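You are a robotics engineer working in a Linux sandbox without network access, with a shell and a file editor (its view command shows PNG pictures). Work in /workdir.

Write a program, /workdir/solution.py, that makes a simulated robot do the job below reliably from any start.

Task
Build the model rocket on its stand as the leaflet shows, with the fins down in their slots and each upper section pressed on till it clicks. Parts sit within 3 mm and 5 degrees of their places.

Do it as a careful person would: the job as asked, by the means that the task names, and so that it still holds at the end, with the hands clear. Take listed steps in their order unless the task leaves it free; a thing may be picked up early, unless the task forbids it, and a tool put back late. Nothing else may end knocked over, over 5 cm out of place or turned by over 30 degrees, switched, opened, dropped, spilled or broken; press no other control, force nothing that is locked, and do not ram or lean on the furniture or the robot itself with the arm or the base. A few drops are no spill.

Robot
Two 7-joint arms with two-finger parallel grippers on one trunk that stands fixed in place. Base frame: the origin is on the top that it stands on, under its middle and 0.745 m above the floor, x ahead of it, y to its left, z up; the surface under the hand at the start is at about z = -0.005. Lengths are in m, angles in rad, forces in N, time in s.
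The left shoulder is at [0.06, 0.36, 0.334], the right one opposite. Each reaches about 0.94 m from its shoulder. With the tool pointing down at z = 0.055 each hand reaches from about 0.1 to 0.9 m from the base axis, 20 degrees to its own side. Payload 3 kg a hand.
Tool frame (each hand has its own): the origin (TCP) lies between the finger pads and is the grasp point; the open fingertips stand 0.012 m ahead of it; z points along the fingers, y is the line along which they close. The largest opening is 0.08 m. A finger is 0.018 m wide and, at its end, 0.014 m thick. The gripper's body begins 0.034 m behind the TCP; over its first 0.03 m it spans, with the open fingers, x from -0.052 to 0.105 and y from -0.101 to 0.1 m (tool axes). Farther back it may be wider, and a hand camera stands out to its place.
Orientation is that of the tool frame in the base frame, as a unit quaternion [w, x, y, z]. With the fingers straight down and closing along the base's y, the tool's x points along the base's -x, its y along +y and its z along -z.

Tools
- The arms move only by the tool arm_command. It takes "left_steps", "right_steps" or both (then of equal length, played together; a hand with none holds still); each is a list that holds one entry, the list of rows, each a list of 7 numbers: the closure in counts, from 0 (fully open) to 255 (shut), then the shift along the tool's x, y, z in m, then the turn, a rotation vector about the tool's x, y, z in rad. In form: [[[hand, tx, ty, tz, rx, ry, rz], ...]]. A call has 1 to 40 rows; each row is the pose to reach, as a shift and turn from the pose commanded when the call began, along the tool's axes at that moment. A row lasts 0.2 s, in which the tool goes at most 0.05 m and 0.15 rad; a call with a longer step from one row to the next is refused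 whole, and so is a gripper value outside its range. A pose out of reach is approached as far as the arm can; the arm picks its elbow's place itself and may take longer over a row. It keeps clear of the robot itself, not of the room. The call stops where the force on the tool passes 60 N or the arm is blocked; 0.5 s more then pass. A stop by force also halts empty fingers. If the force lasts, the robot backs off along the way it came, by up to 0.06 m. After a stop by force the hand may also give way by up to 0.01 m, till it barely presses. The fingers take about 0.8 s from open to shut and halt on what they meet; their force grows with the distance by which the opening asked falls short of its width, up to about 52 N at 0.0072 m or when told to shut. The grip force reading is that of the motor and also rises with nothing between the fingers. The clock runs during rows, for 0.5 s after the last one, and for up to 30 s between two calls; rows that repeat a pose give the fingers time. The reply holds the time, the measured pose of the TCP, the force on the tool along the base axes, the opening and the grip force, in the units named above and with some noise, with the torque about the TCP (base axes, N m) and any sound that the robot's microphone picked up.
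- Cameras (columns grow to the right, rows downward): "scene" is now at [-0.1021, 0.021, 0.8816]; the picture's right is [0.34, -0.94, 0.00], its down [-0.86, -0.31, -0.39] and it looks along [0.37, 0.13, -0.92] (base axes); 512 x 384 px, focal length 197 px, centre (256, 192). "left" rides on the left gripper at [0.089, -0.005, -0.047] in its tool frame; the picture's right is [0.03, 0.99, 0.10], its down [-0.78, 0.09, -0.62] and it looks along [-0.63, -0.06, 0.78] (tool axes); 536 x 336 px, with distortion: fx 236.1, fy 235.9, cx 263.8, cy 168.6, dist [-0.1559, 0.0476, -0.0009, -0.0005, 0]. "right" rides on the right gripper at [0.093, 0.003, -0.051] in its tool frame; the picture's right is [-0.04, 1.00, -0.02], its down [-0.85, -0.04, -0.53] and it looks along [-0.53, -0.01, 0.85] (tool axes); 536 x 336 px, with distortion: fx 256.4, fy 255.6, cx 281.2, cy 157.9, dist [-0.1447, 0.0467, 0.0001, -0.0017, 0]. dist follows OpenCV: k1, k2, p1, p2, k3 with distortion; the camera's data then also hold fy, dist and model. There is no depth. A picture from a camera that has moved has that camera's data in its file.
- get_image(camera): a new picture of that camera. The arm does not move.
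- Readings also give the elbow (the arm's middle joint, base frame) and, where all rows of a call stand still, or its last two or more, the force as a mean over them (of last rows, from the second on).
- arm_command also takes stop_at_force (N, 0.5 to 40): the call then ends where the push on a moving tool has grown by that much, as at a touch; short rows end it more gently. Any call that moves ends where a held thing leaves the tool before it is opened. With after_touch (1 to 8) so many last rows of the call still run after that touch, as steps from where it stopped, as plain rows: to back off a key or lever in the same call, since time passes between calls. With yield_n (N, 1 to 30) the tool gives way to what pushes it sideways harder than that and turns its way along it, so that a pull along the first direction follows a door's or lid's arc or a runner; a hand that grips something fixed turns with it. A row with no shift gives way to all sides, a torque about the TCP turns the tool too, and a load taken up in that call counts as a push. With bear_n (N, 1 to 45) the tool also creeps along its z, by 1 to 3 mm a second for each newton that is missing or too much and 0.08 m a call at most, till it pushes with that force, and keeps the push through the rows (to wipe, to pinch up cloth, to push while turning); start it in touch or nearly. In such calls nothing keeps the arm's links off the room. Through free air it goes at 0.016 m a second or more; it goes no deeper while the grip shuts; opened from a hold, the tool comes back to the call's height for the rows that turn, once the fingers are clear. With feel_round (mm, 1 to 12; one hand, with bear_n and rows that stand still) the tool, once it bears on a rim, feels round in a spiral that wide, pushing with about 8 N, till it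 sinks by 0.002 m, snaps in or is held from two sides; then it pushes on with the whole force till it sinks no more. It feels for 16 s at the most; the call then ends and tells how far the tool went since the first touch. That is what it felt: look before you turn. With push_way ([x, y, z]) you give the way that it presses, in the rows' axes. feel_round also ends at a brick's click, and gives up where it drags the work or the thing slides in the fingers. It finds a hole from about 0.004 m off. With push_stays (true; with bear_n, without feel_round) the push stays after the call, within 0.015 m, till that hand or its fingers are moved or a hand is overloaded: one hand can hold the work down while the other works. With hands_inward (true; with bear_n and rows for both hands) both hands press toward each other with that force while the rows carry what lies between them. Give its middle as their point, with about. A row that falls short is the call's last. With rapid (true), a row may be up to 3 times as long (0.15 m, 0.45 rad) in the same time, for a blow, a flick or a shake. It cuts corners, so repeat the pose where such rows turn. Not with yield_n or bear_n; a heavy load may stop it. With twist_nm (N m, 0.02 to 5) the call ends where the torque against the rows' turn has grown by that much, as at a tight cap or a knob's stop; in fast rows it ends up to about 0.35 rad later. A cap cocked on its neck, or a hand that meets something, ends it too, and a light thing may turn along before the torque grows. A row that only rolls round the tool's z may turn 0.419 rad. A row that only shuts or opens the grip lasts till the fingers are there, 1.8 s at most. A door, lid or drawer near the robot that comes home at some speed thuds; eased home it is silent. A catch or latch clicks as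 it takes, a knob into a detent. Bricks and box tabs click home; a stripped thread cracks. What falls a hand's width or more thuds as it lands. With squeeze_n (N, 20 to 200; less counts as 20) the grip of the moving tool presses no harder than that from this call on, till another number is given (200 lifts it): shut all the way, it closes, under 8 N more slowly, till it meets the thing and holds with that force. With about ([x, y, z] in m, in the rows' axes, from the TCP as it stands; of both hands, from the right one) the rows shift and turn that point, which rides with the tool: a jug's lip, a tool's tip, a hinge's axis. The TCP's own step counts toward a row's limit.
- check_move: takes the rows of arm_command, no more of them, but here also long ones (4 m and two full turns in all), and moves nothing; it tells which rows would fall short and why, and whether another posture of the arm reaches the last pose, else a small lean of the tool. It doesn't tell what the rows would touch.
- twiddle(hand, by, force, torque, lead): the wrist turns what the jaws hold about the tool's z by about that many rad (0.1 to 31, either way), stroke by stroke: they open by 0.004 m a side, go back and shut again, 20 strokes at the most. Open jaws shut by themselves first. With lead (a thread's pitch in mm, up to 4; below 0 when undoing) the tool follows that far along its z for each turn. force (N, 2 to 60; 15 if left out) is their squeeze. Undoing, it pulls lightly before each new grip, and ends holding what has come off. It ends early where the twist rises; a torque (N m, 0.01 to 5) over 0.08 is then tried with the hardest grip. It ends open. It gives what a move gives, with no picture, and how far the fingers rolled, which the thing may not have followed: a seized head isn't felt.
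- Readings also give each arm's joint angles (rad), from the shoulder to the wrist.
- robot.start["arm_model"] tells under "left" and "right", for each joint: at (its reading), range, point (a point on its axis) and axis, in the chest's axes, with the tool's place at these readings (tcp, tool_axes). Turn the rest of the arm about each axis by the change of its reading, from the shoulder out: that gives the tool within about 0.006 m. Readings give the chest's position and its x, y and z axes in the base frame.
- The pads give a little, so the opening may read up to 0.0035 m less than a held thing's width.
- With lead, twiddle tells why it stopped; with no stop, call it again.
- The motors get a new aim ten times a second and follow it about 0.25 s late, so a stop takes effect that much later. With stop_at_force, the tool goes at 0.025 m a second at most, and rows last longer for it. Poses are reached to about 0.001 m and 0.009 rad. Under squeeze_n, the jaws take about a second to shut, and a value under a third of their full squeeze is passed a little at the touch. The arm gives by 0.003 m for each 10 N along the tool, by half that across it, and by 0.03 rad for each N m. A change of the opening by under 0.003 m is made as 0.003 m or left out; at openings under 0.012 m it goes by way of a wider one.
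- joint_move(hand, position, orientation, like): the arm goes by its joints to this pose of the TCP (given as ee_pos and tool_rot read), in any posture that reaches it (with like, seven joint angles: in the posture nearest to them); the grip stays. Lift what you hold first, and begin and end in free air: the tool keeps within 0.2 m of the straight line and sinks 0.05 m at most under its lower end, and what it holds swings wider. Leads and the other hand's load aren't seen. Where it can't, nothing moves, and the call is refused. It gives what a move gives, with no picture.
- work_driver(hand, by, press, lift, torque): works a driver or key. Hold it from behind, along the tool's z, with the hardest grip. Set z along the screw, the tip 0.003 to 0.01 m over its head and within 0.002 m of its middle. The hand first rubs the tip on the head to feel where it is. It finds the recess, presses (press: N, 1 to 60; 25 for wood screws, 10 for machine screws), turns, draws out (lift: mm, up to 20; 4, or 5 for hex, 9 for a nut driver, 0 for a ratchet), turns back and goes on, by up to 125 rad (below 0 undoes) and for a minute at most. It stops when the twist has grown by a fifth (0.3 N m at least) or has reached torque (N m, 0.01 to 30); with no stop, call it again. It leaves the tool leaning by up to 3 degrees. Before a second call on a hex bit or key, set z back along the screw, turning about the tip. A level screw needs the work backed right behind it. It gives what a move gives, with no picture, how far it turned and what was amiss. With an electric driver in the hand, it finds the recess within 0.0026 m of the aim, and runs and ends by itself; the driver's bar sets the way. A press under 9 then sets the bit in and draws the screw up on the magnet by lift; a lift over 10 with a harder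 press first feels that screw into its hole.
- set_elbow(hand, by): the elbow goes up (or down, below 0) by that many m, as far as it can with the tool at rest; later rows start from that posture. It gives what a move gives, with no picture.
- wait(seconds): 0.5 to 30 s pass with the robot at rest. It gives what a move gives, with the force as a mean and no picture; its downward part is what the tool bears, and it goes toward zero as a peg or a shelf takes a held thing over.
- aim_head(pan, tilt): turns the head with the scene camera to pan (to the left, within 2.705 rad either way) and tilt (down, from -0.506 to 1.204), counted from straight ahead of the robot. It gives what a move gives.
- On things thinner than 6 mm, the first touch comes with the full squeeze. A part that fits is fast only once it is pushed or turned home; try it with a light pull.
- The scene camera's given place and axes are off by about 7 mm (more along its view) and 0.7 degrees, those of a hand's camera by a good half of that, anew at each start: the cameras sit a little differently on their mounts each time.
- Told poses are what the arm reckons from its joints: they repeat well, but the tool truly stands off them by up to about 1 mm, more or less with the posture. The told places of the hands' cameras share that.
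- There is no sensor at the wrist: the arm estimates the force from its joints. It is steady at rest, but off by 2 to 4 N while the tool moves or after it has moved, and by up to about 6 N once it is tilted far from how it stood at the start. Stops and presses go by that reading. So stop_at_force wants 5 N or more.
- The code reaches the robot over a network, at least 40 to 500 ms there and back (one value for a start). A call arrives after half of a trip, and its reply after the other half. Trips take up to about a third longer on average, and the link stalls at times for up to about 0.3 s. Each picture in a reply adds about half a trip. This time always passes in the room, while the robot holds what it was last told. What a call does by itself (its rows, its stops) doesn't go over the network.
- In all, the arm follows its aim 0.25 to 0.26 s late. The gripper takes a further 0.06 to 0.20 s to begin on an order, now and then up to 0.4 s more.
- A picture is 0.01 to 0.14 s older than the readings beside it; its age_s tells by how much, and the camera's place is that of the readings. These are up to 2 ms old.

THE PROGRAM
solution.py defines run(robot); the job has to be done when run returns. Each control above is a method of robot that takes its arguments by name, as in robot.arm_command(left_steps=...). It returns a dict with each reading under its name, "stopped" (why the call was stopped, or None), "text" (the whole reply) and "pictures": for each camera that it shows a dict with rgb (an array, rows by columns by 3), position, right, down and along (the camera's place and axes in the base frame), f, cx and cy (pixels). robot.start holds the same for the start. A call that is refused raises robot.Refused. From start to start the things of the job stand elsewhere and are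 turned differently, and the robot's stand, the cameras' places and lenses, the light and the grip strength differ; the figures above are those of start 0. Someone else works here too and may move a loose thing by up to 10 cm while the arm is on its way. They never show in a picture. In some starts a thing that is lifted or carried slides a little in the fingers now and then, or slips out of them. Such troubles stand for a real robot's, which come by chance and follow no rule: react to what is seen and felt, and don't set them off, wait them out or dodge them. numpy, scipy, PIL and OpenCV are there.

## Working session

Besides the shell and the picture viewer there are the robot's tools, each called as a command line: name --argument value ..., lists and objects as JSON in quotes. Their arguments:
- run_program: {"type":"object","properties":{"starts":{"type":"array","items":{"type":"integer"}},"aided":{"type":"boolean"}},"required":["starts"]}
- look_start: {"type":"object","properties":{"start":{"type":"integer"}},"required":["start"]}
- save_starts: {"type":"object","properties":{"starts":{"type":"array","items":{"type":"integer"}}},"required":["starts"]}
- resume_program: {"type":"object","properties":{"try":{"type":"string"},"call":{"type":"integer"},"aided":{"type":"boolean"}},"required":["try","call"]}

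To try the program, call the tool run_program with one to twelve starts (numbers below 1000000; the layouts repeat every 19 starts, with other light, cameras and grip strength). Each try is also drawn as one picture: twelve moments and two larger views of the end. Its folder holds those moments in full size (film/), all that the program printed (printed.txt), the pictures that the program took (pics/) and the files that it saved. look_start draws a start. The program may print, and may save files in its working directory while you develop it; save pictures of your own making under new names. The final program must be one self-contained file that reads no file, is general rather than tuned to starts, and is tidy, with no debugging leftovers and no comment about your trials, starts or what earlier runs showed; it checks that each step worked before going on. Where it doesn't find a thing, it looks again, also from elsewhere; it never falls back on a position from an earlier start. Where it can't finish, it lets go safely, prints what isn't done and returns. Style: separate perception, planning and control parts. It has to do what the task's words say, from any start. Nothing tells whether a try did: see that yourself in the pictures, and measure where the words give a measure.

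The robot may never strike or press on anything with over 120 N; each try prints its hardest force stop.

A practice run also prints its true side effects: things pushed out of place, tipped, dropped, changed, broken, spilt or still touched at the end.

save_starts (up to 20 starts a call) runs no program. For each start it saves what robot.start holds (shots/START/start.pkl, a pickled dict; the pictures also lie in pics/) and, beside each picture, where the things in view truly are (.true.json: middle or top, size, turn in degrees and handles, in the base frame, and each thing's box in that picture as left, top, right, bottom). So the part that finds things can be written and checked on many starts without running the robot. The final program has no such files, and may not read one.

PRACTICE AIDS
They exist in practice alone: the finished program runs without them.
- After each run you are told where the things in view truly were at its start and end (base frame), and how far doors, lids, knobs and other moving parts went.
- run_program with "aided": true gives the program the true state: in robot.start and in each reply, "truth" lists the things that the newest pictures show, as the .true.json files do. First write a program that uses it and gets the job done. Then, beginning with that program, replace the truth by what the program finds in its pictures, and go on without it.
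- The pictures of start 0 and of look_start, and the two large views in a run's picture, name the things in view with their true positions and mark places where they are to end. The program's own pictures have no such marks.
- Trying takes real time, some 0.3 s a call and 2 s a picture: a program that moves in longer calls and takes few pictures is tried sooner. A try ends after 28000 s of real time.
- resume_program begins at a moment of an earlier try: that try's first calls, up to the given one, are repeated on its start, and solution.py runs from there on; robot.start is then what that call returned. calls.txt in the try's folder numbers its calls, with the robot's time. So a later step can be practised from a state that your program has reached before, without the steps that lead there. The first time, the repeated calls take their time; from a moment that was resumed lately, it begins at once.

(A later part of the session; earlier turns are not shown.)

```bash
cd /workdir && cat src/21_models.py src/22_views.py
```

```text
# ======================================================================================
# PERCEPTION: the things of the job, in mm at their nominal size
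# ======================================================================================

def mm(values):
    return np.array(values, float) * MM


def finger_shape(opening):
    outlines = ([(0, 12), (14, 12), (15, -6), (0, -6)],
                [(8, -6), (17, -6), (27, -24), (27, -36), (17, -36), (15, -20)])
    return Blocks([prism((mm(outline) + [opening / 2, 0]) * [sign, 1], 0, -9.5 * MM, 9.5 * MM)
                   for outline in outlines for sign in (1, -1)], 1.0, [])


def pad_lines(opening):
    """The sharp borders of the finger pads that the hand's own camera sees."""
    lines = mm([((9, 9.3, -5.5), (9, 9.27, 7)), ((8, 7.8, -6), (-8, 7.8, -6)),
                ((7, 1, 11.15), (7, 7, 11.15)), ((-9, 1, -5.25), (-9, 7, -5.25))]) + [0, opening / 2, 0]
    return Blocks([], 0.6 * MM, np.vstack([lines, lines * [1, -1, 1]]))


def fin_shape():
    """A fin: the back of its bead lies along z, its lower edge along x."""
    plate = [(4.2, 0), (50.7, 0), (50.7, 15.8), (12.6, 40), (4.2, 40)]
    lines = [((0, -3.9, z), (0, 3.9, z)) for z in (0.4, 40)] + [((50.7, -2, z), (50.7, 2, z)) for z in (0, 15.8)]
    for t, b in ((2.07, 3.9), (-2.07, -3.9)):
        chain = [(x, t, z) for x, z in plate] + [(4.2, b, 40), (0, b, 40), (0, b, 1)]
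        lines += list(zip(chain, chain[1:])) + [((4.2, b, 1), (4.2, b, 40))]
    bead = box(*mm([(0, 4.2), (-3.9, 3.9), (0, 40)]))
    return Blocks([bead, prism(mm(plate + [(1, 40), (1, 0)]), 1, *mm([-2.07, 2.07]))], 1.2 * MM, mm(lines))


def turned(side, rings, bore=(0, 0)):
    return Turned(mm(side), mm(rings), mm(bore))


def lying(height, tilt):
    return shift(0, 0, height * MM) @ turn("y", np.radians(tilt))


def holder_shape():
    """The fin holder: a bar along x, cut by three slots."""
    blocks = [box(*mm([ends, (-17, 17), (0, 17.4)]))
              for ends in ((-70, -52.4), (-47.6, -2.4), (2.4, 47.6), (52.4, 70))]
    return Blocks([box(*mm([(-70, 70), (-17, 17), (0, 17.4)]))], 3 * MM,
                  [line for _, top in blocks for line in loop_lines(top)])


def easel_shape():
    """A leaflet: a board that leans back over its base plate, the front edge on -y."""
    board = [(-210, -96, 2), (210, -96, 2), (210, 57, 265), (-210, 57, 265)]
    plate = [(210, -96, 2), (210, 96, 2), (-210, 96, 2), (-210, -96, 2)]
    prisms = [prism(mm([(-96, 2), (-92, 0), (60, 263), (57, 265)]), 0, -0.21, 0.21),
              prism(mm([(-92, 0), (94, 0), (22, 195)]), 0, -0.15, 0.15),
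              box((-0.21, 0.21), (-0.096, 0.096), (0, 0.002))]
    return Blocks(prisms, 12 * MM, mm(loop_lines(board) + loop_lines(plate)[:3]))


@dataclasses.dataclass(eq=False)
class Kind:
    """A kind of thing.

    clarity is the share of its edges that show from afar. It has its colour at the spots; those
    of a turned shape turn to face the camera. girth bounds the radius of the coloured patch round
    the first spot. rests are the poses in which it can lie on a table, the usual one first."""

    name: str
    shape: object
    clarity: float = 1.0
    colour: str = None
    spots: np.ndarray = None
    girth: tuple = None
    rests: tuple = (np.eye(4),)


def on_axis(*heights):
    return mm([(0, 0, z) for z in heights])


STAND = Kind("stand", turned(
    [(60.2, 0), (60.2, 14.9), (12.8, 14.91), (12.8, 30.9), (6.9, 30.91), (6.9, 70.1), (5.6, 71.9)],
    [(60.2, 2.2), (60.2, 14.9), (12.8, 15.8), (13, 30.9), (6.9, 30.9), (6.9, 70.1), (5.6, 71.9)]), 0.6)
CAN = Kind("fin can", SlottedCan(*mm([21, 46.8, 18, 58.9, 7.2, 11.1, 16, 4.25, 2.4, 6])),
           0.52, "black", mm([(0, 0, 20), (20, 0, 10), (20, 0, 30), (0, 0, 58)]), (4, 32),
           (np.eye(4), lying(21, 90)))
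FIN = Kind("fin", fin_shape(), 0.6, "red",
           mm([(17, 0, 17), (3, 0, 35), (3, 0, 20), (15, 0, 30), (40, 0, 15)]),
           (5, 22), tuple(shift(0, 0, 3.9 * MM) @ turn("y", 0.04) @ turn("x", side * np.pi / 2)
                          for side in (1, -1)))
TUBE = Kind("body tube", turned(
    [(21.15, 0), (21.15, 85), (16.4, 85.01), (16.4, 96.8)],
    [(21.15, z) for z in (0, 58.2, 67.9, 71.2, 74, 85)] + [(18.5, 0), (16.4, 85), (16.4, 96.8)], (18.4, 14)),
    0.58, "red", mm([(21, 0, 63), (18, 10, 63), (18, -10, 63)]), (1.5, 11), (lying(21, 90), np.eye(4)))
BAY = Kind("payload bay", turned(
    [(20.6, 0), (21, 0.4), (21, 22.8), (16, 42.9), (16, 50.6), (13, 50.61), (13, 60.4)],
    [(20.7, 0.2), (16.9, 0), (21, 15), (16, 50.6), (13, 50.6), (13, 60.4)], (16.9, 14)),
    0.55, "blue", on_axis(22, 5, 35, 45, 55), (10, 30), (lying(24, 100), lying(21, 90), np.eye(4)))
CONE = Kind("nose cone", turned(
    [(15.95, 0), (15.95, 19), (15.4, 27), (13.7, 38), (11.5, 48), (8.5, 57), (5.3, 62.5), (2, 65.5)],
    [(15.9, 0), (13.6, 0)], (13.6, 12)),
    0.75, "red", on_axis(20, 4, 32, 45, 57), (9, 24), (lying(16.3, 94), np.eye(4)))
HOLDER = Kind("fin holder", holder_shape(), 0.6, "wood",
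              mm([(25, 0, 16)] + [(x, y, 16) for x in (-63, -25, 25, 63) for y in (-9, 9)]), (7, 28))
LEAFLET = Kind("leaflet", easel_shape(), 0.6, "paper",
               mm([(x, -96 + 154 * t, 265 * t) for x in range(-195, 200, 78) for t in (.07, .35, .65, .93)]))


@dataclasses.dataclass
class Joint:
    """A part slides down onto its base by depth, till its origin is at seat; both are in mm."""

    base: Kind
    seat: tuple
    depth: float
    clicks: bool = False


JOINTS = {CAN: Joint(STAND, (0, 0, 31), 41),
          FIN: Joint(CAN, (11.48, 0, 5.5), 53.4),
          TUBE: Joint(CAN, (0, 0, 46.8), 12.1, True),
          BAY: Joint(TUBE, (0, 0, 85), 12, True),
          CONE: Joint(BAY, (0, 0, 50.7), 10, True)}


@dataclasses.dataclass(eq=False)
class Thing:
    """A thing of some kind at a pose; size is its ratio to the nominal size."""

    kind: Kind
    pose: np.ndarray
    size: float = 1.0

    def scaled(self):
        return self.pose @ np.diag([self.size] * 3 + [1])

    @property
    def corners(self):
        return apply(self.scaled, self.kind.shape.corners)

    def middle(self):
        corners = self.kind.shape.corners
        return apply(self.scaled, (corners.min(0) + corners.max(0)) / 2)

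    def reach(self):
        """The radius of a ball round the middle that holds the thing."""
        return norm(np.ptp(self.kind.shape.corners, axis=0)) * self.size / 2

    def local(self, points):
        """The points in the frame of the thing's nominal shape."""
        return apply(inv(self.pose), points) / self.size

    def at(self, T):
        return Thing(self.kind, T, self.size)

    def place(self, *nominal_mm):
        """The pose of a point of the thing, given in mm at the nominal size."""
        return self.pose @ shift(mm(nominal_mm) * self.size)


@functools.lru_cache(maxsize=None)
def fingers(opening_mm):
    return Kind("fingers", finger_shape(opening_mm * MM))


def trunk(shoulders):
    """The robot's mast and the feet of its arms, as things that hide the table."""
    foot = Kind("robot", Blocks([box((-.16, .1), (-.097, .097), (-.01, 0)),
                                 box((-.13, .06), (-.06, .06), (0, .14)),
                                 box((-.05, .05), (-.05, .05), (0, .39))], 1.0, []))
    mast = Kind("robot", Blocks([box((-.045, .045), (-.045, .045), (-.01, .05)),
                                 prism([(-.03, .1), (.02, .1), (-.14, .85), (-.19, .85)], 1, -.02, .02)], 1.0, []))
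    return [Thing(mast, np.eye(4))] + [Thing(foot, shift(x, y, 0)) for x, y, _ in shoulders]


# ======================================================================================
# PERCEPTION: pictures, and the edges of a shape in them
# ======================================================================================

def told_pose(picture):
    """A picture's camera pose as the robot tells it: x right, y down, z ahead."""
    u, _, vt = np.linalg.svd(np.stack([picture[k] for k in ("right", "down", "along")], 1))
    return pose(u @ vt, picture["position"])


def pick(image, pixels):
    """The image's values at (column, row) positions of any array shape."""
    flat = pixels.reshape(-1, 2).astype(np.float32)
    grid = np.zeros((len(flat) // 512 + 1, 512, 2), np.float32)
    grid.reshape(-1, 2)[:len(flat)] = flat
    values = cv2.remap(image, grid, None, cv2.INTER_LINEAR, borderMode=cv2.BORDER_REPLICATE)
    return values.reshape((-1,) + image.shape[2:])[:len(flat)].reshape(pixels.shape[:-1] + image.shape[2:])


def grain_of(tones):
    """Each pixel's edge direction as a vector of the doubled angle, up to 1 long."""
    gx, gy = (cv2.Sobel(tones, cv2.CV_32F, i, 1 - i) / 8 for i in (1, 0))
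    xx, yy, xy = (gx * gx).sum(2), (gy * gy).sum(2), (gx * gy).sum(2)
    field = np.dstack([xx - yy, 2 * xy]) / (xx + yy + 16)[..., None]
    return np.pad(cv2.GaussianBlur(field, (0, 0), 0.7)[1:-1, 1:-1], ((1, 1), (1, 1), (0, 0)))


class View:
    """A picture with its camera. A hand camera's view also knows its tool and fingers."""

    # Brightness and two colour differences; colour counts more, as shadows have none.
    CHANNELS = np.array([[0.33, 0.34, 0.33], [0.9, -0.9, 0], [-0.4, -0.4, 0.8]], np.float32)

    def __init__(self, picture, side=None, tool=None, opening=0.0):
        self.picture, self.rgb = picture, np.ascontiguousarray(picture["rgb"])
        self.size = np.array(self.rgb.shape[1::-1])
        self.focal = np.array([picture["f"], picture.get("fy", picture["f"])], float)
        self.centre = np.array([picture["cx"], picture["cy"]], float) - 0.5
        self.dist = np.array(picture.get("dist", np.zeros(5)), float)
        self.side, self.tool, self.opening = side, tool, opening
        self.told = told_pose(picture)
        self.place(self.told)
        self.smooth = cv2.GaussianBlur(self.rgb.astype(np.float32), (0, 0), 0.7)
        self.tones = self.smooth @ self.CHANNELS.T
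        self.screens = [] if tool is None else [Thing(fingers(round(opening / MM)), tool)]

    def grain(self):
        return grain_of(self.tones)

    def colours(self):
        """A mask for each colour name, judged against the grey of the table."""
        top = self.smooth.max(2)
        plain = (self.smooth.min(2) > 0.7 * top) & (top > 60) & (top < 240)
        grey = np.median(self.smooth[plain][::7], 0) if plain.any() else np.float32(128)
        hue, purity, light = cv2.split(cv2.cvtColor(self.smooth / grey, cv2.COLOR_RGB2HSV))
        masks = {"red": ((hue < 22) | (hue > 338)) & (purity > 0.28) & (light > 0.2),
                 "wood": (hue > 22) & (hue < 90) & (purity > 0.13) & (light > 0.4),
                 "blue": (hue > 195) & (hue < 245) & (purity > 0.22) & (light > 0.2),
                 "black": light < 0.5,
                 "paper": (purity < 0.2) & (light > 1.1),
                 "any": (purity > 0.35) & (light > 0.4)}
        return {name: mask.astype(np.float32) for name, mask in masks.items()}

    def place(self, T):
        self.pose, self.to_camera, self.eye = T, inv(T), T[:3, 3]

    def pixels(self, local):
        """Where points given in the camera's frame show."""
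        k1, k2, p1, p2, k3 = self.dist.tolist()
        depth = np.maximum(local[..., 2], 1e-4)
        x, y = local[..., 0] / depth, local[..., 1] / depth
        r2 = np.minimum(x * x + y * y, 4.0)
        radial = 1 + r2 * (k1 + r2 * (k2 + r2 * k3))
        bent = [x * radial + 2 * p1 * x * y + p2 * (r2 + 2 * x * x),
                y * radial + p1 * (r2 + 2 * y * y) + 2 * p2 * x * y]
        return np.stack(bent, -1) * self.focal + self.centre

    def project(self, points):
        return self.pixels(apply(self.to_camera, points))

    def frames(self, points, border=3):
        """Whether the points lie inside the picture."""
        local = apply(self.to_camera, points)
        pixels = self.pixels(local)
        ahead = local[..., 2] > 0.6 * norm(local[..., :2])
        return ahead & (pixels > border).all(-1) & (pixels < self.size - 1 - border).all(-1)

    def shows(self, points, others=()):
        """Whether the points lie in the picture, hidden by no finger and by none of the things."""
        shown = self.frames(points)
        rays = unit(points - self.eye)
        for thing in self.screens + list(others):
            way = thing.middle - self.eye
            near = shown & (way @ way - (rays @ way) ** 2 < (thing.reach + 0.003) ** 2)
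            if near.any():
                shown[near] = ~thing.kind.shape.hides(thing.local(points[near]), thing.local(self.eye), 2 * MM)
        return shown

    def local_rays(self, pixels):
        seen = ((np.asarray(pixels, float) - self.centre) / self.focal).reshape(-1, 1, 2)
        steps = (cv2.TERM_CRITERIA_COUNT, 30, 0)
        flat = cv2.undistortPointsIter(seen, np.eye(3), self.dist, None, None, steps)[:, 0]
        return unit(np.c_[flat, np.ones(len(flat))])

    def on_level(self, pixels, z):
        """Where the rays through the pixels meet a level; far away if they do not."""
        rays = self.local_rays(pixels) @ self.pose[:3, :3].T
        return self.eye + rays * ((z - self.eye[2]) / np.minimum(rays[:, 2:], -1e-3))


class Trace:
    """The edge points of a thing that a view shows, and the picture's edges near them."""

    def __init__(self, view, thing, others=(), most=1000):
        self.view, shape, T = view, thing.kind.shape, thing.scaled
        eye = thing.local(view.eye)
        points, ways, shown = shape.edges(eye)
        shown &= np.arange(len(points)) % (len(points) // most + 1) == 0
        shown &= abs(np.sum(ways * unit(eye - points), 1)) < 0.97
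        shown[shown] = view.shows(apply(T, points[shown]), others)
        shown[shown] = ~shape.hides(points[shown], eye, -0.15 * MM)
        self.points = points[shown]
        self.local = apply(view.to_camera @ T, self.points)
        self.pixels = view.pixels(self.local)
        way = unit(view.project(apply(T, self.points + 1e-4 * ways[shown])) - self.pixels)
        self.normals = way[:, ::-1] * [1, -1]

    def support(self, offsets):
        """How well the picture's edges run along the points, for each shift in the base frame."""
        nx, ny = self.normals.T
        local = self.local + (offsets @ self.view.pose[:3, :3])[:, None]
        grain = pick(self.view.grain, self.view.pixels(local.astype(np.float32)))
        return grain.reshape(len(offsets), -1) @ np.c_[nx * nx - ny * ny, 2 * nx * ny].ravel() / len(nx)

    def match(self, reach):
        """Takes the best edge within that many pixels across each point."""
        steps = np.arange(-reach - 1, reach + 1.01, 0.5)
        sideways = self.normals[:, None, None, ::-1] * [1, -1] * np.array([-1.2, 0, 1.2])[:, None]
        grid = self.pixels[:, None, None] + self.normals[:, None, None] * steps[:, None, None] + sideways
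        profile = pick(self.view.tones, grid).mean(2)
        slope = norm(profile[:, 2:] - profile[:, :-2])
        left, middle, right = slope[:, :-2], slope[:, 1:-1], slope[:, 2:]
        merit = ((middle >= left) & (middle > right)) * middle / (middle + 12)
        best = (merit * np.exp(-(steps[2:-2] / reach) ** 2)).argmax(1)
        rows = np.arange(len(best))
        a, b, c = left[rows, best], middle[rows, best], right[rows, best]
        offset = steps[2:-2][best] + np.clip(0.25 * (c - a) / np.maximum(2 * b - a - c, 1e-6), -.25, .25)
        self.found = self.pixels + self.normals * offset[:, None]
        self.weights = np.clip((b - 2) / 6, 0, 1) * (merit[rows, best] > 0)
        return self

    def misses(self, to_camera):
        """Distances in pixels from the matched edges, for a pose in the camera's frame."""
        return np.sum((self.view.pixels(apply(to_camera, self.points)) - self.found) * self.normals, 1)


def robust_solve(misses, weights, x, width, noise=1.0, rounds=4):
    """Minimises the misses, with little regard for those beyond width, plus |x| squared.

    Returns the solution and its covariance."""
    base, start = misses(x), x
    J = np.stack([(misses(x + step) - base) / 1e-3 for step in np.eye(len(x)) * 1e-3], 1)
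    for _ in range(rounds):
        miss = base + J @ (x - start)
        w = weights / (1 + (miss / width) ** 2) ** 2 / noise ** 2
        H = J.T @ (J * w[:, None]) + np.eye(len(x))
        x = x - np.linalg.solve(H, J.T @ (w * miss) + x)
    return x, np.linalg.inv(H)
```

```bash
cd /workdir && cat src/23_calib.py src/24_fit.py
```

```text
# ======================================================================================
# PERCEPTION: how a hand camera truly sits on its gripper
# ======================================================================================

def matched_rays(views):
    """For each pair of views, the rays to the features that both of them show."""
    finder, features = cv2.SIFT_create(1500, contrastThreshold=0.02), []
    for view in views:
        spots, marks = finder.detectAndCompute(cv2.cvtColor(view.rgb, cv2.COLOR_RGB2GRAY), None)
        if len(spots) > 10:
            features.append((view, view.local_rays([np.subtract(s.pt, 0.25) for s in spots]), marks))
    pairs = []
    for (a, rays_a, marks_a), (b, rays_b, marks_b) in itertools.combinations(features, 2):
        good = [(m.queryIdx, m.trainIdx) for m, n in cv2.BFMatcher().knnMatch(marks_a, marks_b, 2)
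                if m.distance < 0.75 * n.distance]
        if good and norm(a.eye - b.eye) > 0.05:
            i, j = np.transpose(good)
            pairs.append((a, b, rays_a[i], rays_b[j]))
    return pairs


def ray_gaps(pair, mount):
    """By how many pixels each two matched rays miss each other."""
    a, b, rays_a, rays_b = pair
    A, B = a.tool @ mount, b.tool @ mount
    u, v, base = rays_a @ A[:3, :3].T, rays_b @ B[:3, :3].T, unit(B[:3, 3] - A[:3, 3])
    across_u, across_v = np.cross(base, u), np.cross(base, v)
    return a.focal[0] * np.sum(across_u * v, 1) / np.hypot(norm(across_u), norm(across_v))


def calibrate_mount(views):
    """The camera's pose in the tool frame, from its own finger pads and from features of the room."""
    spread = np.array([0.003] * 3 + [0.006] * 3)
    told = inv(views[0].tool) @ views[0].told
    blend = View(dict(views[0].picture, rgb=np.mean([view.rgb for view in views], 0)))
    pads = Thing(Kind("pads", pad_lines(views[0].opening)), np.eye(4))
    pairs = matched_rays(views)

    def mount(x):
        return told @ from_step(x * spread)

    def misses(x):
        return np.concatenate([trace.misses(inv(mount(x)))] + [ray_gaps(p, mount(x)) for p in pairs])

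    blend.place(told)
    offsets = lattice([0.009] * 3, 0.00075)
    merit = Trace(blend, pads).support(offsets) - (norm(offsets) / 0.03) ** 2
    x = np.r_[-offsets[merit.argmax()] @ told[:3, :3], 0, 0, 0] / spread
    for width in (3, 2, 1.5, 1, 1, 0.7):
        blend.place(mount(x))
        trace = Trace(blend, pads).match(max(width, 2))
        weights = np.concatenate([trace.weights] + [np.full(len(p[2]), 0.5) for p in pairs])
        x = robust_solve(misses, weights, x, width, 0.5)[0]
    return mount(x)


# ======================================================================================
# PERCEPTION: fitting a thing to pictures
# ======================================================================================

def traces(thing, views, others=(), most=1000):
    """The thing's traces in those views that show enough of it past the other things."""
    found = [Trace(view, thing, others, most) for view in views]
    return [trace for trace in found if len(trace.points) >= 15]


def edge_support(found, offsets=np.zeros((1, 3))):
    """How well the traces lie on edges, from 0 to 1, for each shift of the thing."""
    if not found:
        return np.zeros(len(offsets))
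    return np.average([trace.support(offsets) for trace in found], 0, [len(t.points) for t in found])


def slide(guesses, views, offsets, others=()):
    """The guess, shifted by one of the offsets, whose edges the views bear out best."""
    best, best_merit = guesses[0], -np.inf
    for guess in guesses:
        merit = edge_support(traces(guess, views, others, 200), offsets)
        merit = merit - 0.03 * norm(offsets) / max(norm(offsets).max(), MM)
        if merit.max() > best_merit:
            best, best_merit = guess.at(shift(offsets[merit.argmax()]) @ guess.pose), merit.max()
    return best


def fit(thing, views, spread, others=(), about=None, expected=None, reaches=(4, 3, 2, 2)):
    """Draws the thing onto the edges near it.

    spread tells how far it may be off the expected pose: three shifts and three turns in the
    frame about (by default, the base's axes at its middle), and its size."""
    about = shift(thing.middle) if about is None else about
    expected = thing.pose if expected is None else expected
    spread = np.maximum(spread, 1e-6)
    view_spread = 0.25 * MM * min(1.0, np.ptp([view.eye for view in views], axis=0).max() / 0.2 + 0.1)

    def moved(x):
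        step = x[:7] * spread
        return Thing(thing.kind, about @ from_step(step) @ inv(about) @ expected, thing.size + step[6])

    def misses(x):
        T, slips = moved(x).scaled, x[7:].reshape(-1, 3) * view_spread
        return np.concatenate([t.misses(t.view.to_camera @ shift(slips[views.index(t.view)]) @ T)
                               for t in found])

    x = np.zeros(7 + 3 * len(views))
    x[:6] = to_step(inv(about) @ thing.pose @ inv(expected) @ about) / spread[:6]
    for reach in reaches:
        found = [trace.match(reach) for trace in traces(moved(x), views, others)]
        if found:
            weights = np.concatenate([t.weights * min(1, 0.15 / t.local[:, 2].mean()) for t in found])
            x = robust_solve(misses, weights, x, 0.4 * reach)[0]
    return moved(x)
```

```bash
cd /workdir && cat src/25_find.py src/26_scene.py
```

```text
# ======================================================================================
# PERCEPTION: finding things on the table
# ======================================================================================

WORK_AREA = np.array([[-0.08, -0.9], [0.75, 0.9]])


def inside(area, points):
    return ((points[..., :2] > area[0]) & (points[..., :2] < area[1])).all(-1)


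def level_grid(area, level, step):
    """Points that cover the area on a level; x grows along the rows."""
    x, y = (np.arange(low, high, step) for low, high in np.transpose(area))
    return np.stack(np.meshgrid(x, y, [level]), -1)[:, :, 0]


def colour_votes(colour, points, views, others):
    """For each point, in how many views it has that colour and in how many it shows."""
    votes, looks = np.zeros((2, len(points)))
    for view in views:
        shown = view.shows(points, others)
        votes += pick(view.colours[colour], view.project(points)) * shown
        looks += shown
    return votes, looks


def colour_share(thing, views, others):
    """The share of the thing's spots that have its colour."""
    kind, sums = thing.kind, np.zeros(2)
    if kind.colour is None:
        return 1.0
    for view in views:
        facing = turn("z", bearing(thing.local(view.eye)) * isinstance(kind.shape, Turned))
        sums += np.sum(colour_votes(kind.colour, apply(thing.scaled @ facing, kind.spots), [view], others), 1)
    return sums[0] / max(sums[1], 1)


def clarity(thing, views, others=()):
    """How clearly the thing's edges show at its pose: about 1 or more where it truly is."""
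    return edge_support(traces(thing, views, others))[0] / thing.kind.clarity


def likeness(thing, views, others=()):
    return clarity(thing, views, others) * min(1, 0.3 + 1.2 * colour_share(thing, views, others))


def nearest_views(point, views, others, count=3):
    showing = (view for view in sorted(views, key=lambda view: norm(view.eye - point))
               if view.frames(point, 12) and view.shows(point[None], others)[0])
    return list(itertools.islice(showing, count))


def thin_out(points, merit, distance):
    """The best points that keep that distance from each other, best first."""
    kept = []
    for i in np.argsort(-merit):
        if not kept or norm(points[kept] - points[i]).min() > distance:
            kept.append(i)
    return points[kept]


def colour_patches(kind, level, views, others, area):
    """Points on a level where the views agree on a lone patch of the kind's colour and girth."""
    points, halo = [np.zeros((0, 3))], Turned.ring(0.05, 0, np.arange(16) * np.pi / 8)[0]
    for view in views:
        mask = view.colours[kind.colour]
        radius = cv2.distanceTransform(mask.astype(np.uint8), cv2.DIST_L2, 5)
        rows, columns = np.nonzero((radius > 0) & (radius == cv2.dilate(radius, np.ones((9, 9)))))
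        if len(rows):
            peaks = view.on_level(np.c_[columns, rows], level)
            girth = radius[rows, columns] * norm(peaks - view.eye) / view.focal[0] / MM
            peaks = peaks[(girth > kind.girth[0]) & (girth < kind.girth[1]) & inside(area, peaks)]
            lone = pick(np.maximum(mask, view.colours["any"]), view.project(peaks[:, None] + halo)).mean(1) < 0.5
            points.append(peaks[lone & view.shows(peaks, others)])
    points = np.vstack(points)
    votes, looks = colour_votes(kind.colour, points, views, others)
    agreed = votes > 0.4 * looks
    merit = votes / (looks + 1) - 0.3 * norm(points[:, :2] - np.mean(area, 0))
    return thin_out(points[agreed], merit[agreed], 0.022)


def ring_centres(radius, level, views, area):
    """Points on a level round which the views show a ring of about that radius, the clearest first."""
    step = 0.002
    grid = level_grid(area, level, step)
    framed = [view.frames(grid)[..., None] for view in views]
    grain = sum(grain_of(pick(view.tones, view.project(grid))) * seen for view, seen in zip(views, framed))
    grain = grain / (sum(framed) + 1)
    y, x = np.mgrid[-36:37, -36:37] * step
    doubled, merit = 2 * np.arctan2(y, x), 0
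    for scale in (0.95, 1.0, 1.05):
        ring = np.exp(-((np.hypot(x, y) - radius * scale) / step) ** 2)
        merit = np.maximum(merit, cv2.filter2D(grain[..., 0], -1, ring * np.cos(doubled) / ring.sum())
                           + cv2.filter2D(grain[..., 1], -1, ring * np.sin(doubled) / ring.sum()))
    peaks = (merit > 0.04) & (merit == cv2.dilate(merit, np.ones((15, 15))))
    return thin_out(grid[peaks], merit[peaks], 0.03)


def at_rest(kind, rest, size):
    return Thing(kind, pose(rest[:3, :3], rest[:3, 3] * size), size)


def examine(model, anchor, place, views, others, doubt):
    """Likely poses of a resting thing whose anchor point lies near the place, with their likeness."""
    is_round = isinstance(model.kind.shape, Turned) and model.pose[2, 2] > 0.9
    span = 2 * np.pi if not is_round else THIRD if model.kind is CAN else 0.1
    guesses = [model.at(shift(place) @ T @ shift(-anchor) @ model.pose)
               for T in turn("z", np.arange(0, span, 0.21))]
    near = nearest_views(place, views, others, 5)
    for first in range(0, len(guesses), 10):
        thing = slide(guesses[first:first + 10], near[:2], lattice([0.012, 0.012, 0], 0.003), others)
        if clarity(thing, near[:2], others) > 0.3:
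            sized = [Thing(thing.kind, thing.pose, thing.size + change) for change in {-doubt[1], 0, doubt[1]}]
            thing = slide(sized, near[:3], lattice([0.012, 0.012, 0], 0.0015), others)
            thing = fit(thing, near, [0.004, 0.004, doubt[0], 0, 0, 0.15, doubt[1]], others)
            yield likeness(thing, near, others), thing


def find(kind, size, floor, views, others, area=WORK_AREA, doubt=(0.001, 0.0)):
    """The thing of that kind that rests on the table within the area, or None.

    doubt tells how far the table's height and the thing's size may be off."""
    best, best_merit = None, 0.72
    for rest in kind.rests:
        model = at_rest(kind, rest, size)
        if kind.colour is None:
            radius, height = kind.shape.side[1] * size
            anchor, places = UP * height, ring_centres(radius, floor + height, views, area)
        else:
            spot = kind.spots[0] * ([rest[2, 0], 0, 1] if isinstance(kind.shape, Turned) else 1)
            anchor = apply(model.scaled, spot)
            places = colour_patches(kind, floor + anchor[2], views, others, area)
        for rank, place in enumerate(places[:50]):
            if rank >= 5 and best_merit > 0.85:
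                break
            for merit, thing in examine(model, anchor, place, views, others, doubt):
                DEBUG.append((kind.name, thing, merit))
                if merit > best_merit:
                    best, best_merit = thing, merit
        if best_merit > 0.85:
            break
    return best


def slot_in_holder(holder, slot, size, flipped=False):
    """The pose of a fin that stands in the middle of that slot (-1, 0 or 1) of the holder."""
    across = turn("z", -np.pi / 2 if flipped else np.pi / 2)
    return holder.place(50 * slot, 0, 8) @ across @ shift(-26.5 * MM * size, 0, 0)


def fins_in_holder(holder, size, views, others):
    """The fins that stand in the holder's slots."""
    fins = []
    for slot in (-1, 0, 1):
        guesses = [Thing(FIN, slot_in_holder(holder, slot, size, flipped), size) for flipped in (False, True)]
        near, screens = nearest_views(guesses[0].middle, views, others, 5), others + [holder] + fins
        if near:
            offsets = lattice([0.002, 0.014, 0], 0.001) @ holder.pose[:3, :3].T
            fin = fit(slide(guesses, near, offsets, screens), near, [.002, .002, .001, 0, 0, .02, 0], screens)
            DEBUG.append(("fin", fin, likeness(fin, near, screens)))
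            if likeness(fin, near, screens) > 0.65:
                fins.append(fin)
    return fins


def table_lines(floor, views):
    """Long straight edges at the table's level that two views agree on, as (pose along x, length)."""
    finder, found = cv2.createLineSegmentDetector(cv2.LSD_REFINE_NONE), []
    step, origin = 0.003, np.array([0.1, -1.1, floor])
    grid = level_grid([origin[:2], (1.06, 1.09)], floor, step)
    for number, view in enumerate(views):
        plan = pick(view.tones[..., 0].copy(), view.project(grid))
        lines = finder.detect(plan.astype(np.uint8))[0]
        for ends in [] if lines is None else lines.reshape(-1, 2, 2):
            a, b = origin + step * np.c_[ends, [0, 0]]
            if norm(b - a) > 0.14 and view.frames((a + b) / 2):
                found.append((number, a, b))
    kept = []
    for number, a, b in sorted(found, key=lambda line: -norm(line[2] - line[1])):
        T = frame(UP, b - a, (a + b) / 2)
        mates = {n for n, *ends in found if (abs(apply(inv(T), ends)) < [0.4, 0.012, 1]).all()}
        if len(mates) > 1 and not any((abs(apply(inv(K), [a, b])) < [length / 2 + 0.1, 0.008, 1]).all()
                                      for K, length in kept):
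            kept.append((T, norm(b - a)))
    return kept


def find_leaflets(floor, views, others):
    """The leaflets on their easels; the front or back edge of each lies on a line of the table."""
    found = []
    for line, length in table_lines(floor, views):
        offsets = lattice([abs(length / 2 - 0.21) + 0.1, 0, 0], 0.006) @ line[:3, :3].T
        for yaw, edge in itertools.product((0, np.pi), (0.096, -0.096)):
            guesses = [Thing(LEAFLET, line @ turn("z", yaw) @ shift(0, edge * size, 0), size)
                       for size in np.arange(0.91, 1.1, 0.03)]
            if colour_share(guesses[3], views, others) > 0.2:
                near = nearest_views(guesses[3].middle, views, (), 5) or views
                leaflet = fit(slide(guesses, near, offsets), near, [.01, .01, .002, 0, 0, .03, .03],
                              reaches=(8, 5, 3))
                found.append((likeness(leaflet, near), leaflet))
    kept = []
    for merit, leaflet in sorted(found, key=lambda pair: -pair[0]):
        if all(norm(leaflet.middle - known.middle) > 0.25 for known in kept):
            DEBUG.append(("leaflet", leaflet, merit))
            if merit > 0.63 and leaflet.middle[0] > 0.2:
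                kept.append(leaflet)
    return kept


def find_clutter(floor, views, others):
    """Low boxes round all else that lies on the table and is coloured or black."""
    step, boxes = 0.006, []
    rows = level_grid(WORK_AREA, floor + 0.008, step)
    grid = rows.reshape(-1, 3)
    marks = sum(pick(np.maximum(view.colours["any"], view.colours["black"]), view.project(grid))
                * view.frames(grid) for view in views)
    taken = marks > 0.7 * np.maximum(sum(view.frames(grid) for view in views), 2)
    taken[taken] = colour_votes("any", grid[taken], views, others)[1] > 1
    for thing in others:
        taken &= norm((grid - thing.middle)[:, :2]) > min(thing.reach, 0.14) + 0.005
    mask = taken.reshape(rows.shape[:2]).astype(np.uint8)
    for outline in cv2.findContours(mask, cv2.RETR_LIST, cv2.CHAIN_APPROX_SIMPLE)[0]:
        middle, sides, angle = cv2.minAreaRect(outline)
        if 1 < max(sides) < 0.16 / step:
            a, b = (np.array(sides) + 1) * step / 2
            kind = Kind("clutter", Blocks([box((-a, a), (-b, b), (0, 0.03))], 1.0, []))
            boxes.append(Thing(kind, shift(*(WORK_AREA[0] + np.array(middle) * step), floor)
                               @ turn("z", np.radians(angle))))
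    return boxes


DEBUG = []

# ======================================================================================
# PERCEPTION: what is known of the table
# ======================================================================================

FINS = ("first fin", "second fin", "third fin")


class Scene:
    """The table's height, the kit's size, and each thing where it was last seen."""

    def __init__(self, shoulders):
        self.floor, self.size = -0.005, 1.0
        self.robot, self.leaflets, self.clutter = trunk(shoulders), [], []
        self.things = {}
        self.built = [STAND.name]

    def others(self, *names):
        return self.robot + self.leaflets + [t for name, t in self.things.items() if name not in names]

    @property
    def yard(self):
        """The rectangle that holds the kit."""
        points = [thing.middle[:2] for thing in self.things.values()] or [(-1, 0)]
        return np.array([np.min(points, 0), np.max(points, 0)])

    def open_to(self, point, eye):
        """Whether neither the robot nor a leaflet stands between the point and the eye."""
        return not any(thing.kind.shape.hides(thing.local(point[None]), thing.local(eye), 0.01)[0]
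                       for thing in self.robot + self.leaflets)

    def seats(self, kind):
        """The free places in the rocket for a part of that kind."""
        joint = JOINTS[kind]
        base = self.things[joint.base.name]
        top = base.place(0, 0, joint.seat[2] + joint.depth)
        top = frame(UP, top[:3, 0], top[:3, 3])
        seats = top @ turn("z", np.arange(3) * THIRD) @ shift(mm([joint.seat[0], 0, -joint.depth]) * self.size)
        taken = [self.things[name].pose for name in self.built if name in FINS and kind is FIN]
        return np.array([T for T in seats if all(T[:3, 0] @ fin[:3, 0] < 0.5 for fin in taken)])

    def survey(self, views):
        """Adds what the views show of the things that are not known yet."""
        self.leaflets = self.leaflets or find_leaflets(self.floor, views, self.robot)
        for kind in (HOLDER, STAND, TUBE, CONE, BAY, CAN):
            if kind.name not in self.things:
                doubt = (0.001, 0.0) if STAND.name in self.things and kind is not HOLDER else (0.004, 0.04)
                thing = find(kind, self.size, self.floor, views, self.others(), doubt=doubt)
                if thing:
                    self.things[kind.name] = thing
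                if thing and kind is STAND:
                    self.floor, self.size = thing.pose[2, 3], thing.size
            if kind is STAND and HOLDER.name in self.things:
                self.count_fins(views)
        self.clutter = find_clutter(self.floor, views, self.others())

    def count_fins(self, views):
        loose = [name for name in FINS if name not in self.built]
        others = self.others(HOLDER.name, *loose)
        for name in loose:
            self.things.pop(name, None)
        self.things.update(zip(loose, fins_in_holder(self.things[HOLDER.name], self.size, views, others)))
```

```bash
cd /workdir && cat src/40_kin.py src/42_space.py
```

```text
# ======================================================================================
# PLANNING: arm kinematics
# ======================================================================================

class Kinematics:
    """One seven-joint arm. Angles q are Denavit-Hartenberg angles, not the readings."""

    UPPER, FORE, ELBOW, WRIST, TOOL = 0.316, 0.384, 0.0825, 0.088, 0.207

    def __init__(self, start, side):
        model = start["arm_model"][side]
        self.mirror = mirror = -1 if side == "left" else 1
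        self.sign = np.array([mirror, 1, mirror, -1, mirror, -1, mirror])
        self.zero = np.array([0, 0, 0, 0, 0, np.pi, mirror * np.pi / 4])
        ends = self.from_reading(np.array(model["range"]).T)
        self.low, self.high = ends.min(0), ends.max(0)
        self.shoulder = np.add(start["chest position"], model["point"][0])
        half = np.pi / 2
        table = [(0, 0, 0), (0, 0, -half), (0, self.UPPER, half), (self.ELBOW, 0, half),
                 (-self.ELBOW, self.FORE, -half), (0, 0, half), (self.WRIST, 0, half)]
        self.links = [turn("x", twist) @ shift(a, 0, d) for a, d, twist in table]
        self.links[0] = shift(self.shoulder)
        self.flange = shift(0, 0, self.TOOL) @ turn("z", np.pi - self.zero[6])

    def from_reading(self, reading):
        return np.asarray(reading) * self.sign + self.zero

    def to_reading(self, q):
        return (q - self.zero) * self.sign

    def frames(self, q):
        """Poses of the seven links and of the tool: shape (..., 8, 4, 4)."""
        turns = turn("z", q)
        T, out = np.eye(4), []
        for i, link in enumerate(self.links):
            T = T @ link @ turns[..., i, :, :]
            out.append(T)
        return np.stack(out + [T @ self.flange], -3)

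    def tool(self, q):
        return self.frames(q)[..., 7, :, :]

    def slack(self, q):
        """How far the joint nearest to its end still is from it."""
        return np.minimum(q - self.low, self.high - q).min(-1)

    def jacobian(self, frames):
        axes = frames[..., :7, :3, 2]
        levers = frames[..., 7:, :3, 3] - frames[..., :7, :3, 3]
        return np.swapaxes(np.concatenate([np.cross(axes, levers), axes], -1), -1, -2)

    def postures(self, tools, count=40, slack=0.05):
        """Postures that reach the stacked tool poses, and the pose's index for each."""
        last = np.linspace(self.low[6] + slack, self.high[6] - slack, count + 2)[1:-1]
        T6 = (tools @ inv(self.flange))[:, None] @ inv(self.links[6] @ turn("z", last))
        index = np.repeat(np.arange(len(tools)), count)
        q7 = np.tile(last, len(tools))
        T6 = T6.reshape(-1, 4, 4)
        v = np.einsum("nji,nj->ni", T6[:, :3, :3], self.shoulder - T6[:, :3, 3])
        upper, fore = np.hypot(self.UPPER, self.ELBOW), np.hypot(self.FORE, self.ELBOW)
        cosine = (upper ** 2 + fore ** 2 - norm(v) ** 2) / (2 * upper * fore)
        q4 = (np.arccos(np.clip(cosine, -1, 1)) + np.arctan2(self.FORE, self.ELBOW)
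              + np.arctan2(self.UPPER, self.ELBOW) - 2 * np.pi)
        wx = self.ELBOW - self.ELBOW * np.cos(q4) - self.UPPER * np.sin(q4)
        wz = -self.FORE + self.ELBOW * np.sin(q4) - self.UPPER * np.cos(q4)
        sine = wz / np.maximum(norm(v[:, :2]), 1e-9)
        ok = (abs(cosine) < 1) & (abs(sine) < 1) & (q4 > self.low[3] + slack)
        T6, v, q4, q7, wx, sine, index = (a[ok] for a in (T6, v, q4, q7, wx, sine, index))
        found = []
        for total in (np.arcsin(sine), np.pi - np.arcsin(sine)):
            q6 = (total - np.arctan2(v[:, 1], v[:, 0])) % (2 * np.pi)
            ux = v[:, 0] * np.cos(q6) - v[:, 1] * np.sin(q6)
            q5 = wrap(np.arctan2(0, wx) - np.arctan2(-v[:, 2], ux))
            R = T6 @ inv(self.links[3] @ turn("z", q4) @ self.links[4] @ turn("z", q5)
                         @ self.links[5] @ turn("z", q6))
            for s in (1, -1):
                q1 = np.arctan2(s * R[:, 1, 2], s * R[:, 0, 2])
                q2 = s * np.arccos(np.clip(R[:, 2, 2], -1, 1))
                q3 = np.arctan2(s * R[:, 2, 1], -s * R[:, 2, 0])
                found.append(np.stack([q1, q2, q3, q4, q5, q6, q7], 1))
        q, index = np.concatenate(found), np.tile(index, 4)
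        ok = self.slack(q) > slack
        return q[ok], index[ok]

    def follow(self, q, tools, rounds=2):
        """Postures that reach nearby tool poses with the least joint motion."""
        for _ in range(rounds):
            frames = self.frames(q)
            T, J = frames[..., 7, :, :], self.jacobian(frames)
            spin = np.cross(T[..., :3, :3], tools[..., :3, :3], axis=-2).sum(-1) / 2
            error = np.concatenate([tools[..., :3, 3] - T[..., :3, 3], spin], -1)
            Jt = np.swapaxes(J, -1, -2)
            q = q + (Jt @ np.linalg.solve(J @ Jt + 1e-5 * np.eye(6), error[..., None]))[..., 0]
        return q


# ======================================================================================
# PLANNING: free space and ways through it
# ======================================================================================

def beads(first, last, radius, count):
    """Balls (x, y, z, radius) in a row."""
    return np.c_[np.linspace(first, last, count), np.full(count, radius)]


LINK_BALLS = [np.vstack(rows) for rows in (
    (beads((0, -.075, 0), (0, -.03, 0), .058, 2), beads((0, -.03, -.06), (0, 0, -.17), .058, 3)),
    (beads((0, 0, .03), (0, 0, .075), .058, 2), beads((0, -.06, .03), (0, -.17, 0), .058, 3)),
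    (beads((0, 0, -.1), (.02, .02, -.05), .057, 2), beads((.083, .02, 0), (.083, .06, 0), .054, 2)),
    (beads((0, 0, .02), (0, 0, .06), .054, 2), beads((-.06, .05, .02), (-.083, .1, 0), .057, 2)),
    (beads((0, 0, -.22), (0, .04, -.17), .055, 2), beads((0, .07, -.13), (0, .09, -.06), .035, 3),
     beads((0, .05, 0), (0, .08, 0), .05, 2)),
    ((0, 0, 0, .052), beads((.088, .035, 0), (.088, -.01, 0), .05, 2)),
    ((0, 0, .075, .047), (.03, .03, .082, .03), (.052, .052, .085, .026)))]
LINK_OF_BALL = np.concatenate([np.full(len(b), i) for i, b in enumerate(LINK_BALLS)])
HAND_BALLS = np.vstack(
    [beads((x, -.093, -.044), (x, .093, -.044), .011, 16) for x in (-.009, .009)]
    + [beads((0, -.082, z), (0, .082, z), .025, 7) for z in (-.06, -.082)]
    + [beads((-.045, y, -.057), (-.045, y, -.074), .013, 2) for y in (-.007, .007)]
    + [beads((.035, 0, -.092), (.07, 0, -.077), .012, 3), (.097, 0, -.063, .025)])


def link_balls(kin):
    """The links of that arm, each in its own frame: the left arm mirrors the right."""
    flips = ([1, kin.mirror, 1, 1], [1, 1, kin.mirror, 1])
    return [balls * flips[i % 2] for i, balls in enumerate(LINK_BALLS)]


def hand_balls(opening):
    """The gripper with its camera and fingers, in the tool frame."""
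    finger = np.vstack(
        [beads((x, .007, .0055), (x, .007, -.002), .0068, 2) for x in (-.003, .003)]
        + [beads((x, .002, .0105), (x, .012, .0105), .002, 2) for x in (-.0075, .0075)]
        + [beads((0, .013, -.011), (0, .018, -.028), .0105, 3)])
    finger[:, 1] += opening / 2
    return np.vstack([HAND_BALLS, finger, finger * [1, -1, 1, 1]])


def carry(T, balls):
    """Middles of the balls for each of the stacked poses."""
    return balls[:, :3] @ np.swapaxes(T[..., :3, :3], -1, -2) + T[..., None, :3, 3]


class Solid:
    """A prism with rounded upright edges: a box, a cylinder or something between."""

    def __init__(self, T, half, radius=0.0, margin=0.0):
        self.to_local, self.middle = inv(T), T[:3, 3]
        self.half, self.radius, self.margin = np.array(half, float), radius, margin
        self.extent = abs(T[:3, :3]) @ (self.half + [radius, radius, 0]) + margin

    def distance(self, points):
        p = abs(apply(self.to_local, points)) - self.half
        side = norm(np.maximum(p[:, :2], 0)) + np.minimum(p[:, :2].max(1), 0) - self.radius
        outside = np.hypot(np.maximum(side, 0), np.maximum(p[:, 2], 0))
        return outside + np.minimum(np.maximum(side, p[:, 2]), 0) - self.margin


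class Hull:
    """The convex hull of some points. Off its edges it seems a little nearer than it is."""

    def __init__(self, T, points, margin):
        self.to_local, low, high = inv(T), points.min(0), points.max(0)
        self.planes = np.vstack([np.unique(ConvexHull(points).equations.round(9), axis=0),
                                 np.c_[np.eye(3), -high], np.c_[-np.eye(3), low]]) - [0, 0, 0, margin]
        self.middle, self.extent = apply(T, (low + high) / 2), abs(T[:3, :3]) @ (high - low) / 2 + margin

    def distance(self, points):
        return (apply(self.to_local, points) @ self.planes[:, :3].T + self.planes[:, 3]).max(1)


@functools.lru_cache(maxsize=200)
def solids_of(thing):
    """The room that a thing takes, with a margin for what is not known of it."""
    shape = thing.kind.shape
    if isinstance(shape, Blocks):
        margin = {FIN: 0.0, HOLDER: 0.0, LEAFLET: 0.008}.get(thing.kind, 0.004)
        return [Hull(thing.pose, np.vstack(faces) * thing.size, margin) for faces in shape.prisms]
    steps = [(shape.radius, 0.0)]
    for radius, height in shape.side[:-1]:
        if radius < steps[-1][0] - 2.5 * MM:
            steps.append((radius, height))
    steps = np.array(steps + [(0, shape.height)]) * thing.size
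    return [Solid(thing.pose @ shift(0, 0, (z + top) / 2), (0, 0, (top - z) / 2), radius)
            for (radius, z), (_, top) in zip(steps, steps[1:])]


def load_balls(part):
    """Three balls that hold a part."""
    corners = part.kind.shape.corners
    sides = np.ptp(corners, axis=0) * part.size
    step = part.pose[:3, sides.argmax()] * sides.max() / 3
    return beads(part.middle - step, part.middle + step, np.hypot(np.median(sides) / 2, sides.max() / 6), 3)


def trunk_solids(shoulders):
    """The camera mast and the feet of the arms, with the room that the robot keeps from them."""
    solids = [Solid(shift(0, 0, .025), (0, 0, .025), .052, .002),
              Solid(shift(-.04, 0, .075), (.105, .027, .025)),
              Solid(frame((-.16, 0, .75), (1, 0, 0), (-.085, 0, .475)), (.005, 0, .42), .02),
              Solid(shift(-.13, 0, .92), (.06, .08, .06), 0, .02)]
    for x, y, _ in shoulders:
        solids += [Solid(shift(x - .045, y, .02), (.06, .035, .02), .05, .026),
                   Solid(shift(x - .02, y, .07), (.02, 0, .075), .06, .031),
                   Solid(shift(x - .03, y, -.004), (.13, .097, .005))]
    return solids


class Space:
    """Clearances of one arm, with the given balls for its hand and load, from all that stands still.

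    The yard is the part of the table where the kit lies; elsewhere the hand keeps high."""

    RANGE = 0.04        # larger clearances are all the same
    LINK_ROOM = 0.015   # the links need that much more than the hand: the elbow may stray
    CRUISE = 0.34       # a height of the tool above all that stands on the table

    def __init__(self, kin, solids, other_arm, floor, yard, hand):
        self.kin, self.solids, self.other_arm = kin, solids, other_arm
        self.floor, self.yard, self.hand = floor, yard, hand
        self.links = link_balls(kin)
        self.link_radii = np.concatenate(self.links)[:, 3]

    def ball_clearance(self, middles, radii, table=True):
        points = middles.reshape(-1, 3)
        gap = points[:, 2] - (self.floor if table else -np.inf)
        if len(points):
            reach = radii.max() + self.RANGE
            x, y, z = np.ascontiguousarray(points.T)
            low, high = points.min(0), points.max(0)

            def within(a, b):
                if (a > high).any() or (b < low).any():
                    return []
                return np.flatnonzero((z < b[2]) & (z > a[2]) & (x > a[0]) & (x < b[0])
                                      & (y > a[1]) & (y < b[1]))

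            for solid in self.solids:
                near = within(solid.middle - solid.extent - reach, solid.middle + solid.extent + reach)
                if len(near):
                    gap[near] = np.minimum(gap[near], solid.distance(points[near]))
            for balls in self.other_arm:
                near = within((balls[:, :3] - balls[:, 3:]).min(0) - reach,
                              (balls[:, :3] + balls[:, 3:]).max(0) + reach)
                if len(near):
                    apart = cdist(points[near], balls[:, :3]) - balls[:, 3]
                    gap[near] = np.minimum(gap[near], apart.min(1))
        return (gap.reshape(middles.shape[:-1]) - radii).min(-1, initial=self.RANGE)

    def hand_clearance(self, tools, table=True):
        return self.ball_clearance(carry(tools, self.hand), self.hand[:, 3], table)

    def table_clearance(self, tools):
        return (carry(tools, self.hand)[..., 2] - self.hand[:, 3]).min(-1) - self.floor

    def headroom(self, tools):
        """How far the tool is above its lowest height, which rises outside the yard."""
        tcp = tools[..., :3, 3]
        outside = norm(tcp[..., :2] - np.clip(tcp[..., :2], *self.yard))
        return tcp[..., 2] - np.minimum(2 * (outside - 0.1), self.CRUISE)

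    def link_clearance(self, q, frames=None):
        frames = self.kin.frames(q) if frames is None else frames
        middles = np.concatenate([carry(frames[:, i], b) for i, b in enumerate(self.links)], 1)
        free, upper = LINK_OF_BALL >= 2, LINK_OF_BALL < 2
        wrist = np.arange(len(free)) >= np.flatnonzero(LINK_OF_BALL == 4)[3]
        gap = self.ball_clearance(middles[:, free], self.link_radii[free] + self.LINK_ROOM)
        big = self.hand[self.hand[:, 3] > 0.012]
        outer = np.concatenate([middles[:, wrist], carry(frames[:, 7], big), frames[:, 7:, :3, 3]], 1)
        radii = np.r_[self.link_radii[wrist], big[:, 3], 0.05]
        apart = norm(outer[:, :, None] - middles[:, None, upper])
        own = (apart - radii[:, None] - self.link_radii[upper]).min((1, 2), initial=1)
        return np.minimum(gap, own - 0.032)

    def clearance(self, q):
        frames = self.kin.frames(q)
        tools = frames[:, 7]
        return np.min([self.link_clearance(q, frames), self.hand_clearance(tools), self.headroom(tools)], 0)


def arm_obstacle(kin, q):
    """The resting arm as groups of balls, with the room that the robot keeps around it."""
    frames = kin.frames(q)
    fingers = beads((0, -.045, -.01), (0, .045, -.01), .025, 3)
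    groups = link_balls(kin) + [np.vstack([HAND_BALLS[HAND_BALLS[:, 3] > 0.012], fingers])]
    placed = [np.c_[carry(T, balls), balls[:, 3] + 0.02] for T, balls in zip(frames, groups)]
    return [np.vstack(placed[:2]), np.vstack(placed[2:5]), np.vstack(placed[5:])]


class Router:
    """Finds a way in joint space: straight if possible, else by two random trees."""

    ROOM = 0.025

    def __init__(self, space, start, goal):
        self.space, self.ends = space, np.array([start, goal])
        self.end_room = space.clearance(self.ends) - 0.003
        self.random = np.random.default_rng(0)

    def free_part(self, a, b):
        """The share of the straight move from a to b that is free."""
        count = int(norm(b - a) / 0.05) + 1
        q = np.linspace(a, b, count + 1)[1:]
        need = (self.end_room + 0.04 * norm(q[:, None] - self.ends)).min(1)
        blocked = np.flatnonzero(self.space.clearance(q) < np.minimum(need, self.ROOM))
        return blocked[0] / count if len(blocked) else 1.0

    def grow(self, tree, target, limit):
        nodes, parents = tree
        nearest = int(norm(np.array(nodes) - target).argmin())
        share = min(1.0, limit / max(norm(target - nodes[nearest]), 1e-9))
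        step = (target - nodes[nearest]) * share
        part = self.free_part(nodes[nearest], nodes[nearest] + step)
        if part > 0:
            nodes.append(nodes[nearest] + step * (1 if part == 1 else 0.8 * part))
            parents.append(nearest)
        return part

    def find(self, tries=400):
        if self.free_part(*self.ends) == 1:
            return list(self.ends)
        kin = self.space.kin
        trees = [([q], [-1]) for q in self.ends]
        for attempt in range(tries):
            middle = self.ends[0] + (self.ends[1] - self.ends[0]) * self.random.random()
            target = middle + self.random.normal(size=7) * min(1.2, 0.3 + attempt / 100)
            target = np.clip(target, kin.low + 0.15, kin.high - 0.15)
            first, second = trees[attempt % 2], trees[1 - attempt % 2]
            if self.grow(first, target, 1.2) > 0 and self.grow(second, first[0][-1], 99) == 1:
                halves = []
                for nodes, parents in trees:
                    chain = [len(nodes) - 1]
                    while parents[chain[-1]] >= 0:
                        chain.append(parents[chain[-1]])
                    halves.append([nodes[i] for i in chain])
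                return self.shorten(halves[0][::-1] + halves[1][1:])
        return None

    def shorten(self, way):
        for _ in range(3):
            i = 1
            while i < len(way) - 1:
                before, after = way[i - 1], way[i + 1]
                if self.free_part(before, after) == 1:
                    del way[i]
                    continue
                drawn_in = 0.7 * way[i] + 0.15 * (before + after)
                if self.free_part(before, drawn_in) == 1 and self.free_part(drawn_in, after) == 1:
                    way[i] = drawn_in
                i += 1
        return way


def hops(kin, a, b):
    """Splits a joint move so that the robot has no reason to take another way than the straight."""
    track = kin.tool(np.linspace(a, b, 21))[:, :3, 3]
    stray = cdist(track, np.linspace(track[0], track[-1], 21)).min(1).max()
    sag = min(track[0, 2], track[-1, 2]) - track[:, 2].min()
    if stray < 0.13 and sag < 0.025:
        return [b]
    return hops(kin, a, (a + b) / 2) + hops(kin, (a + b) / 2, b)
```

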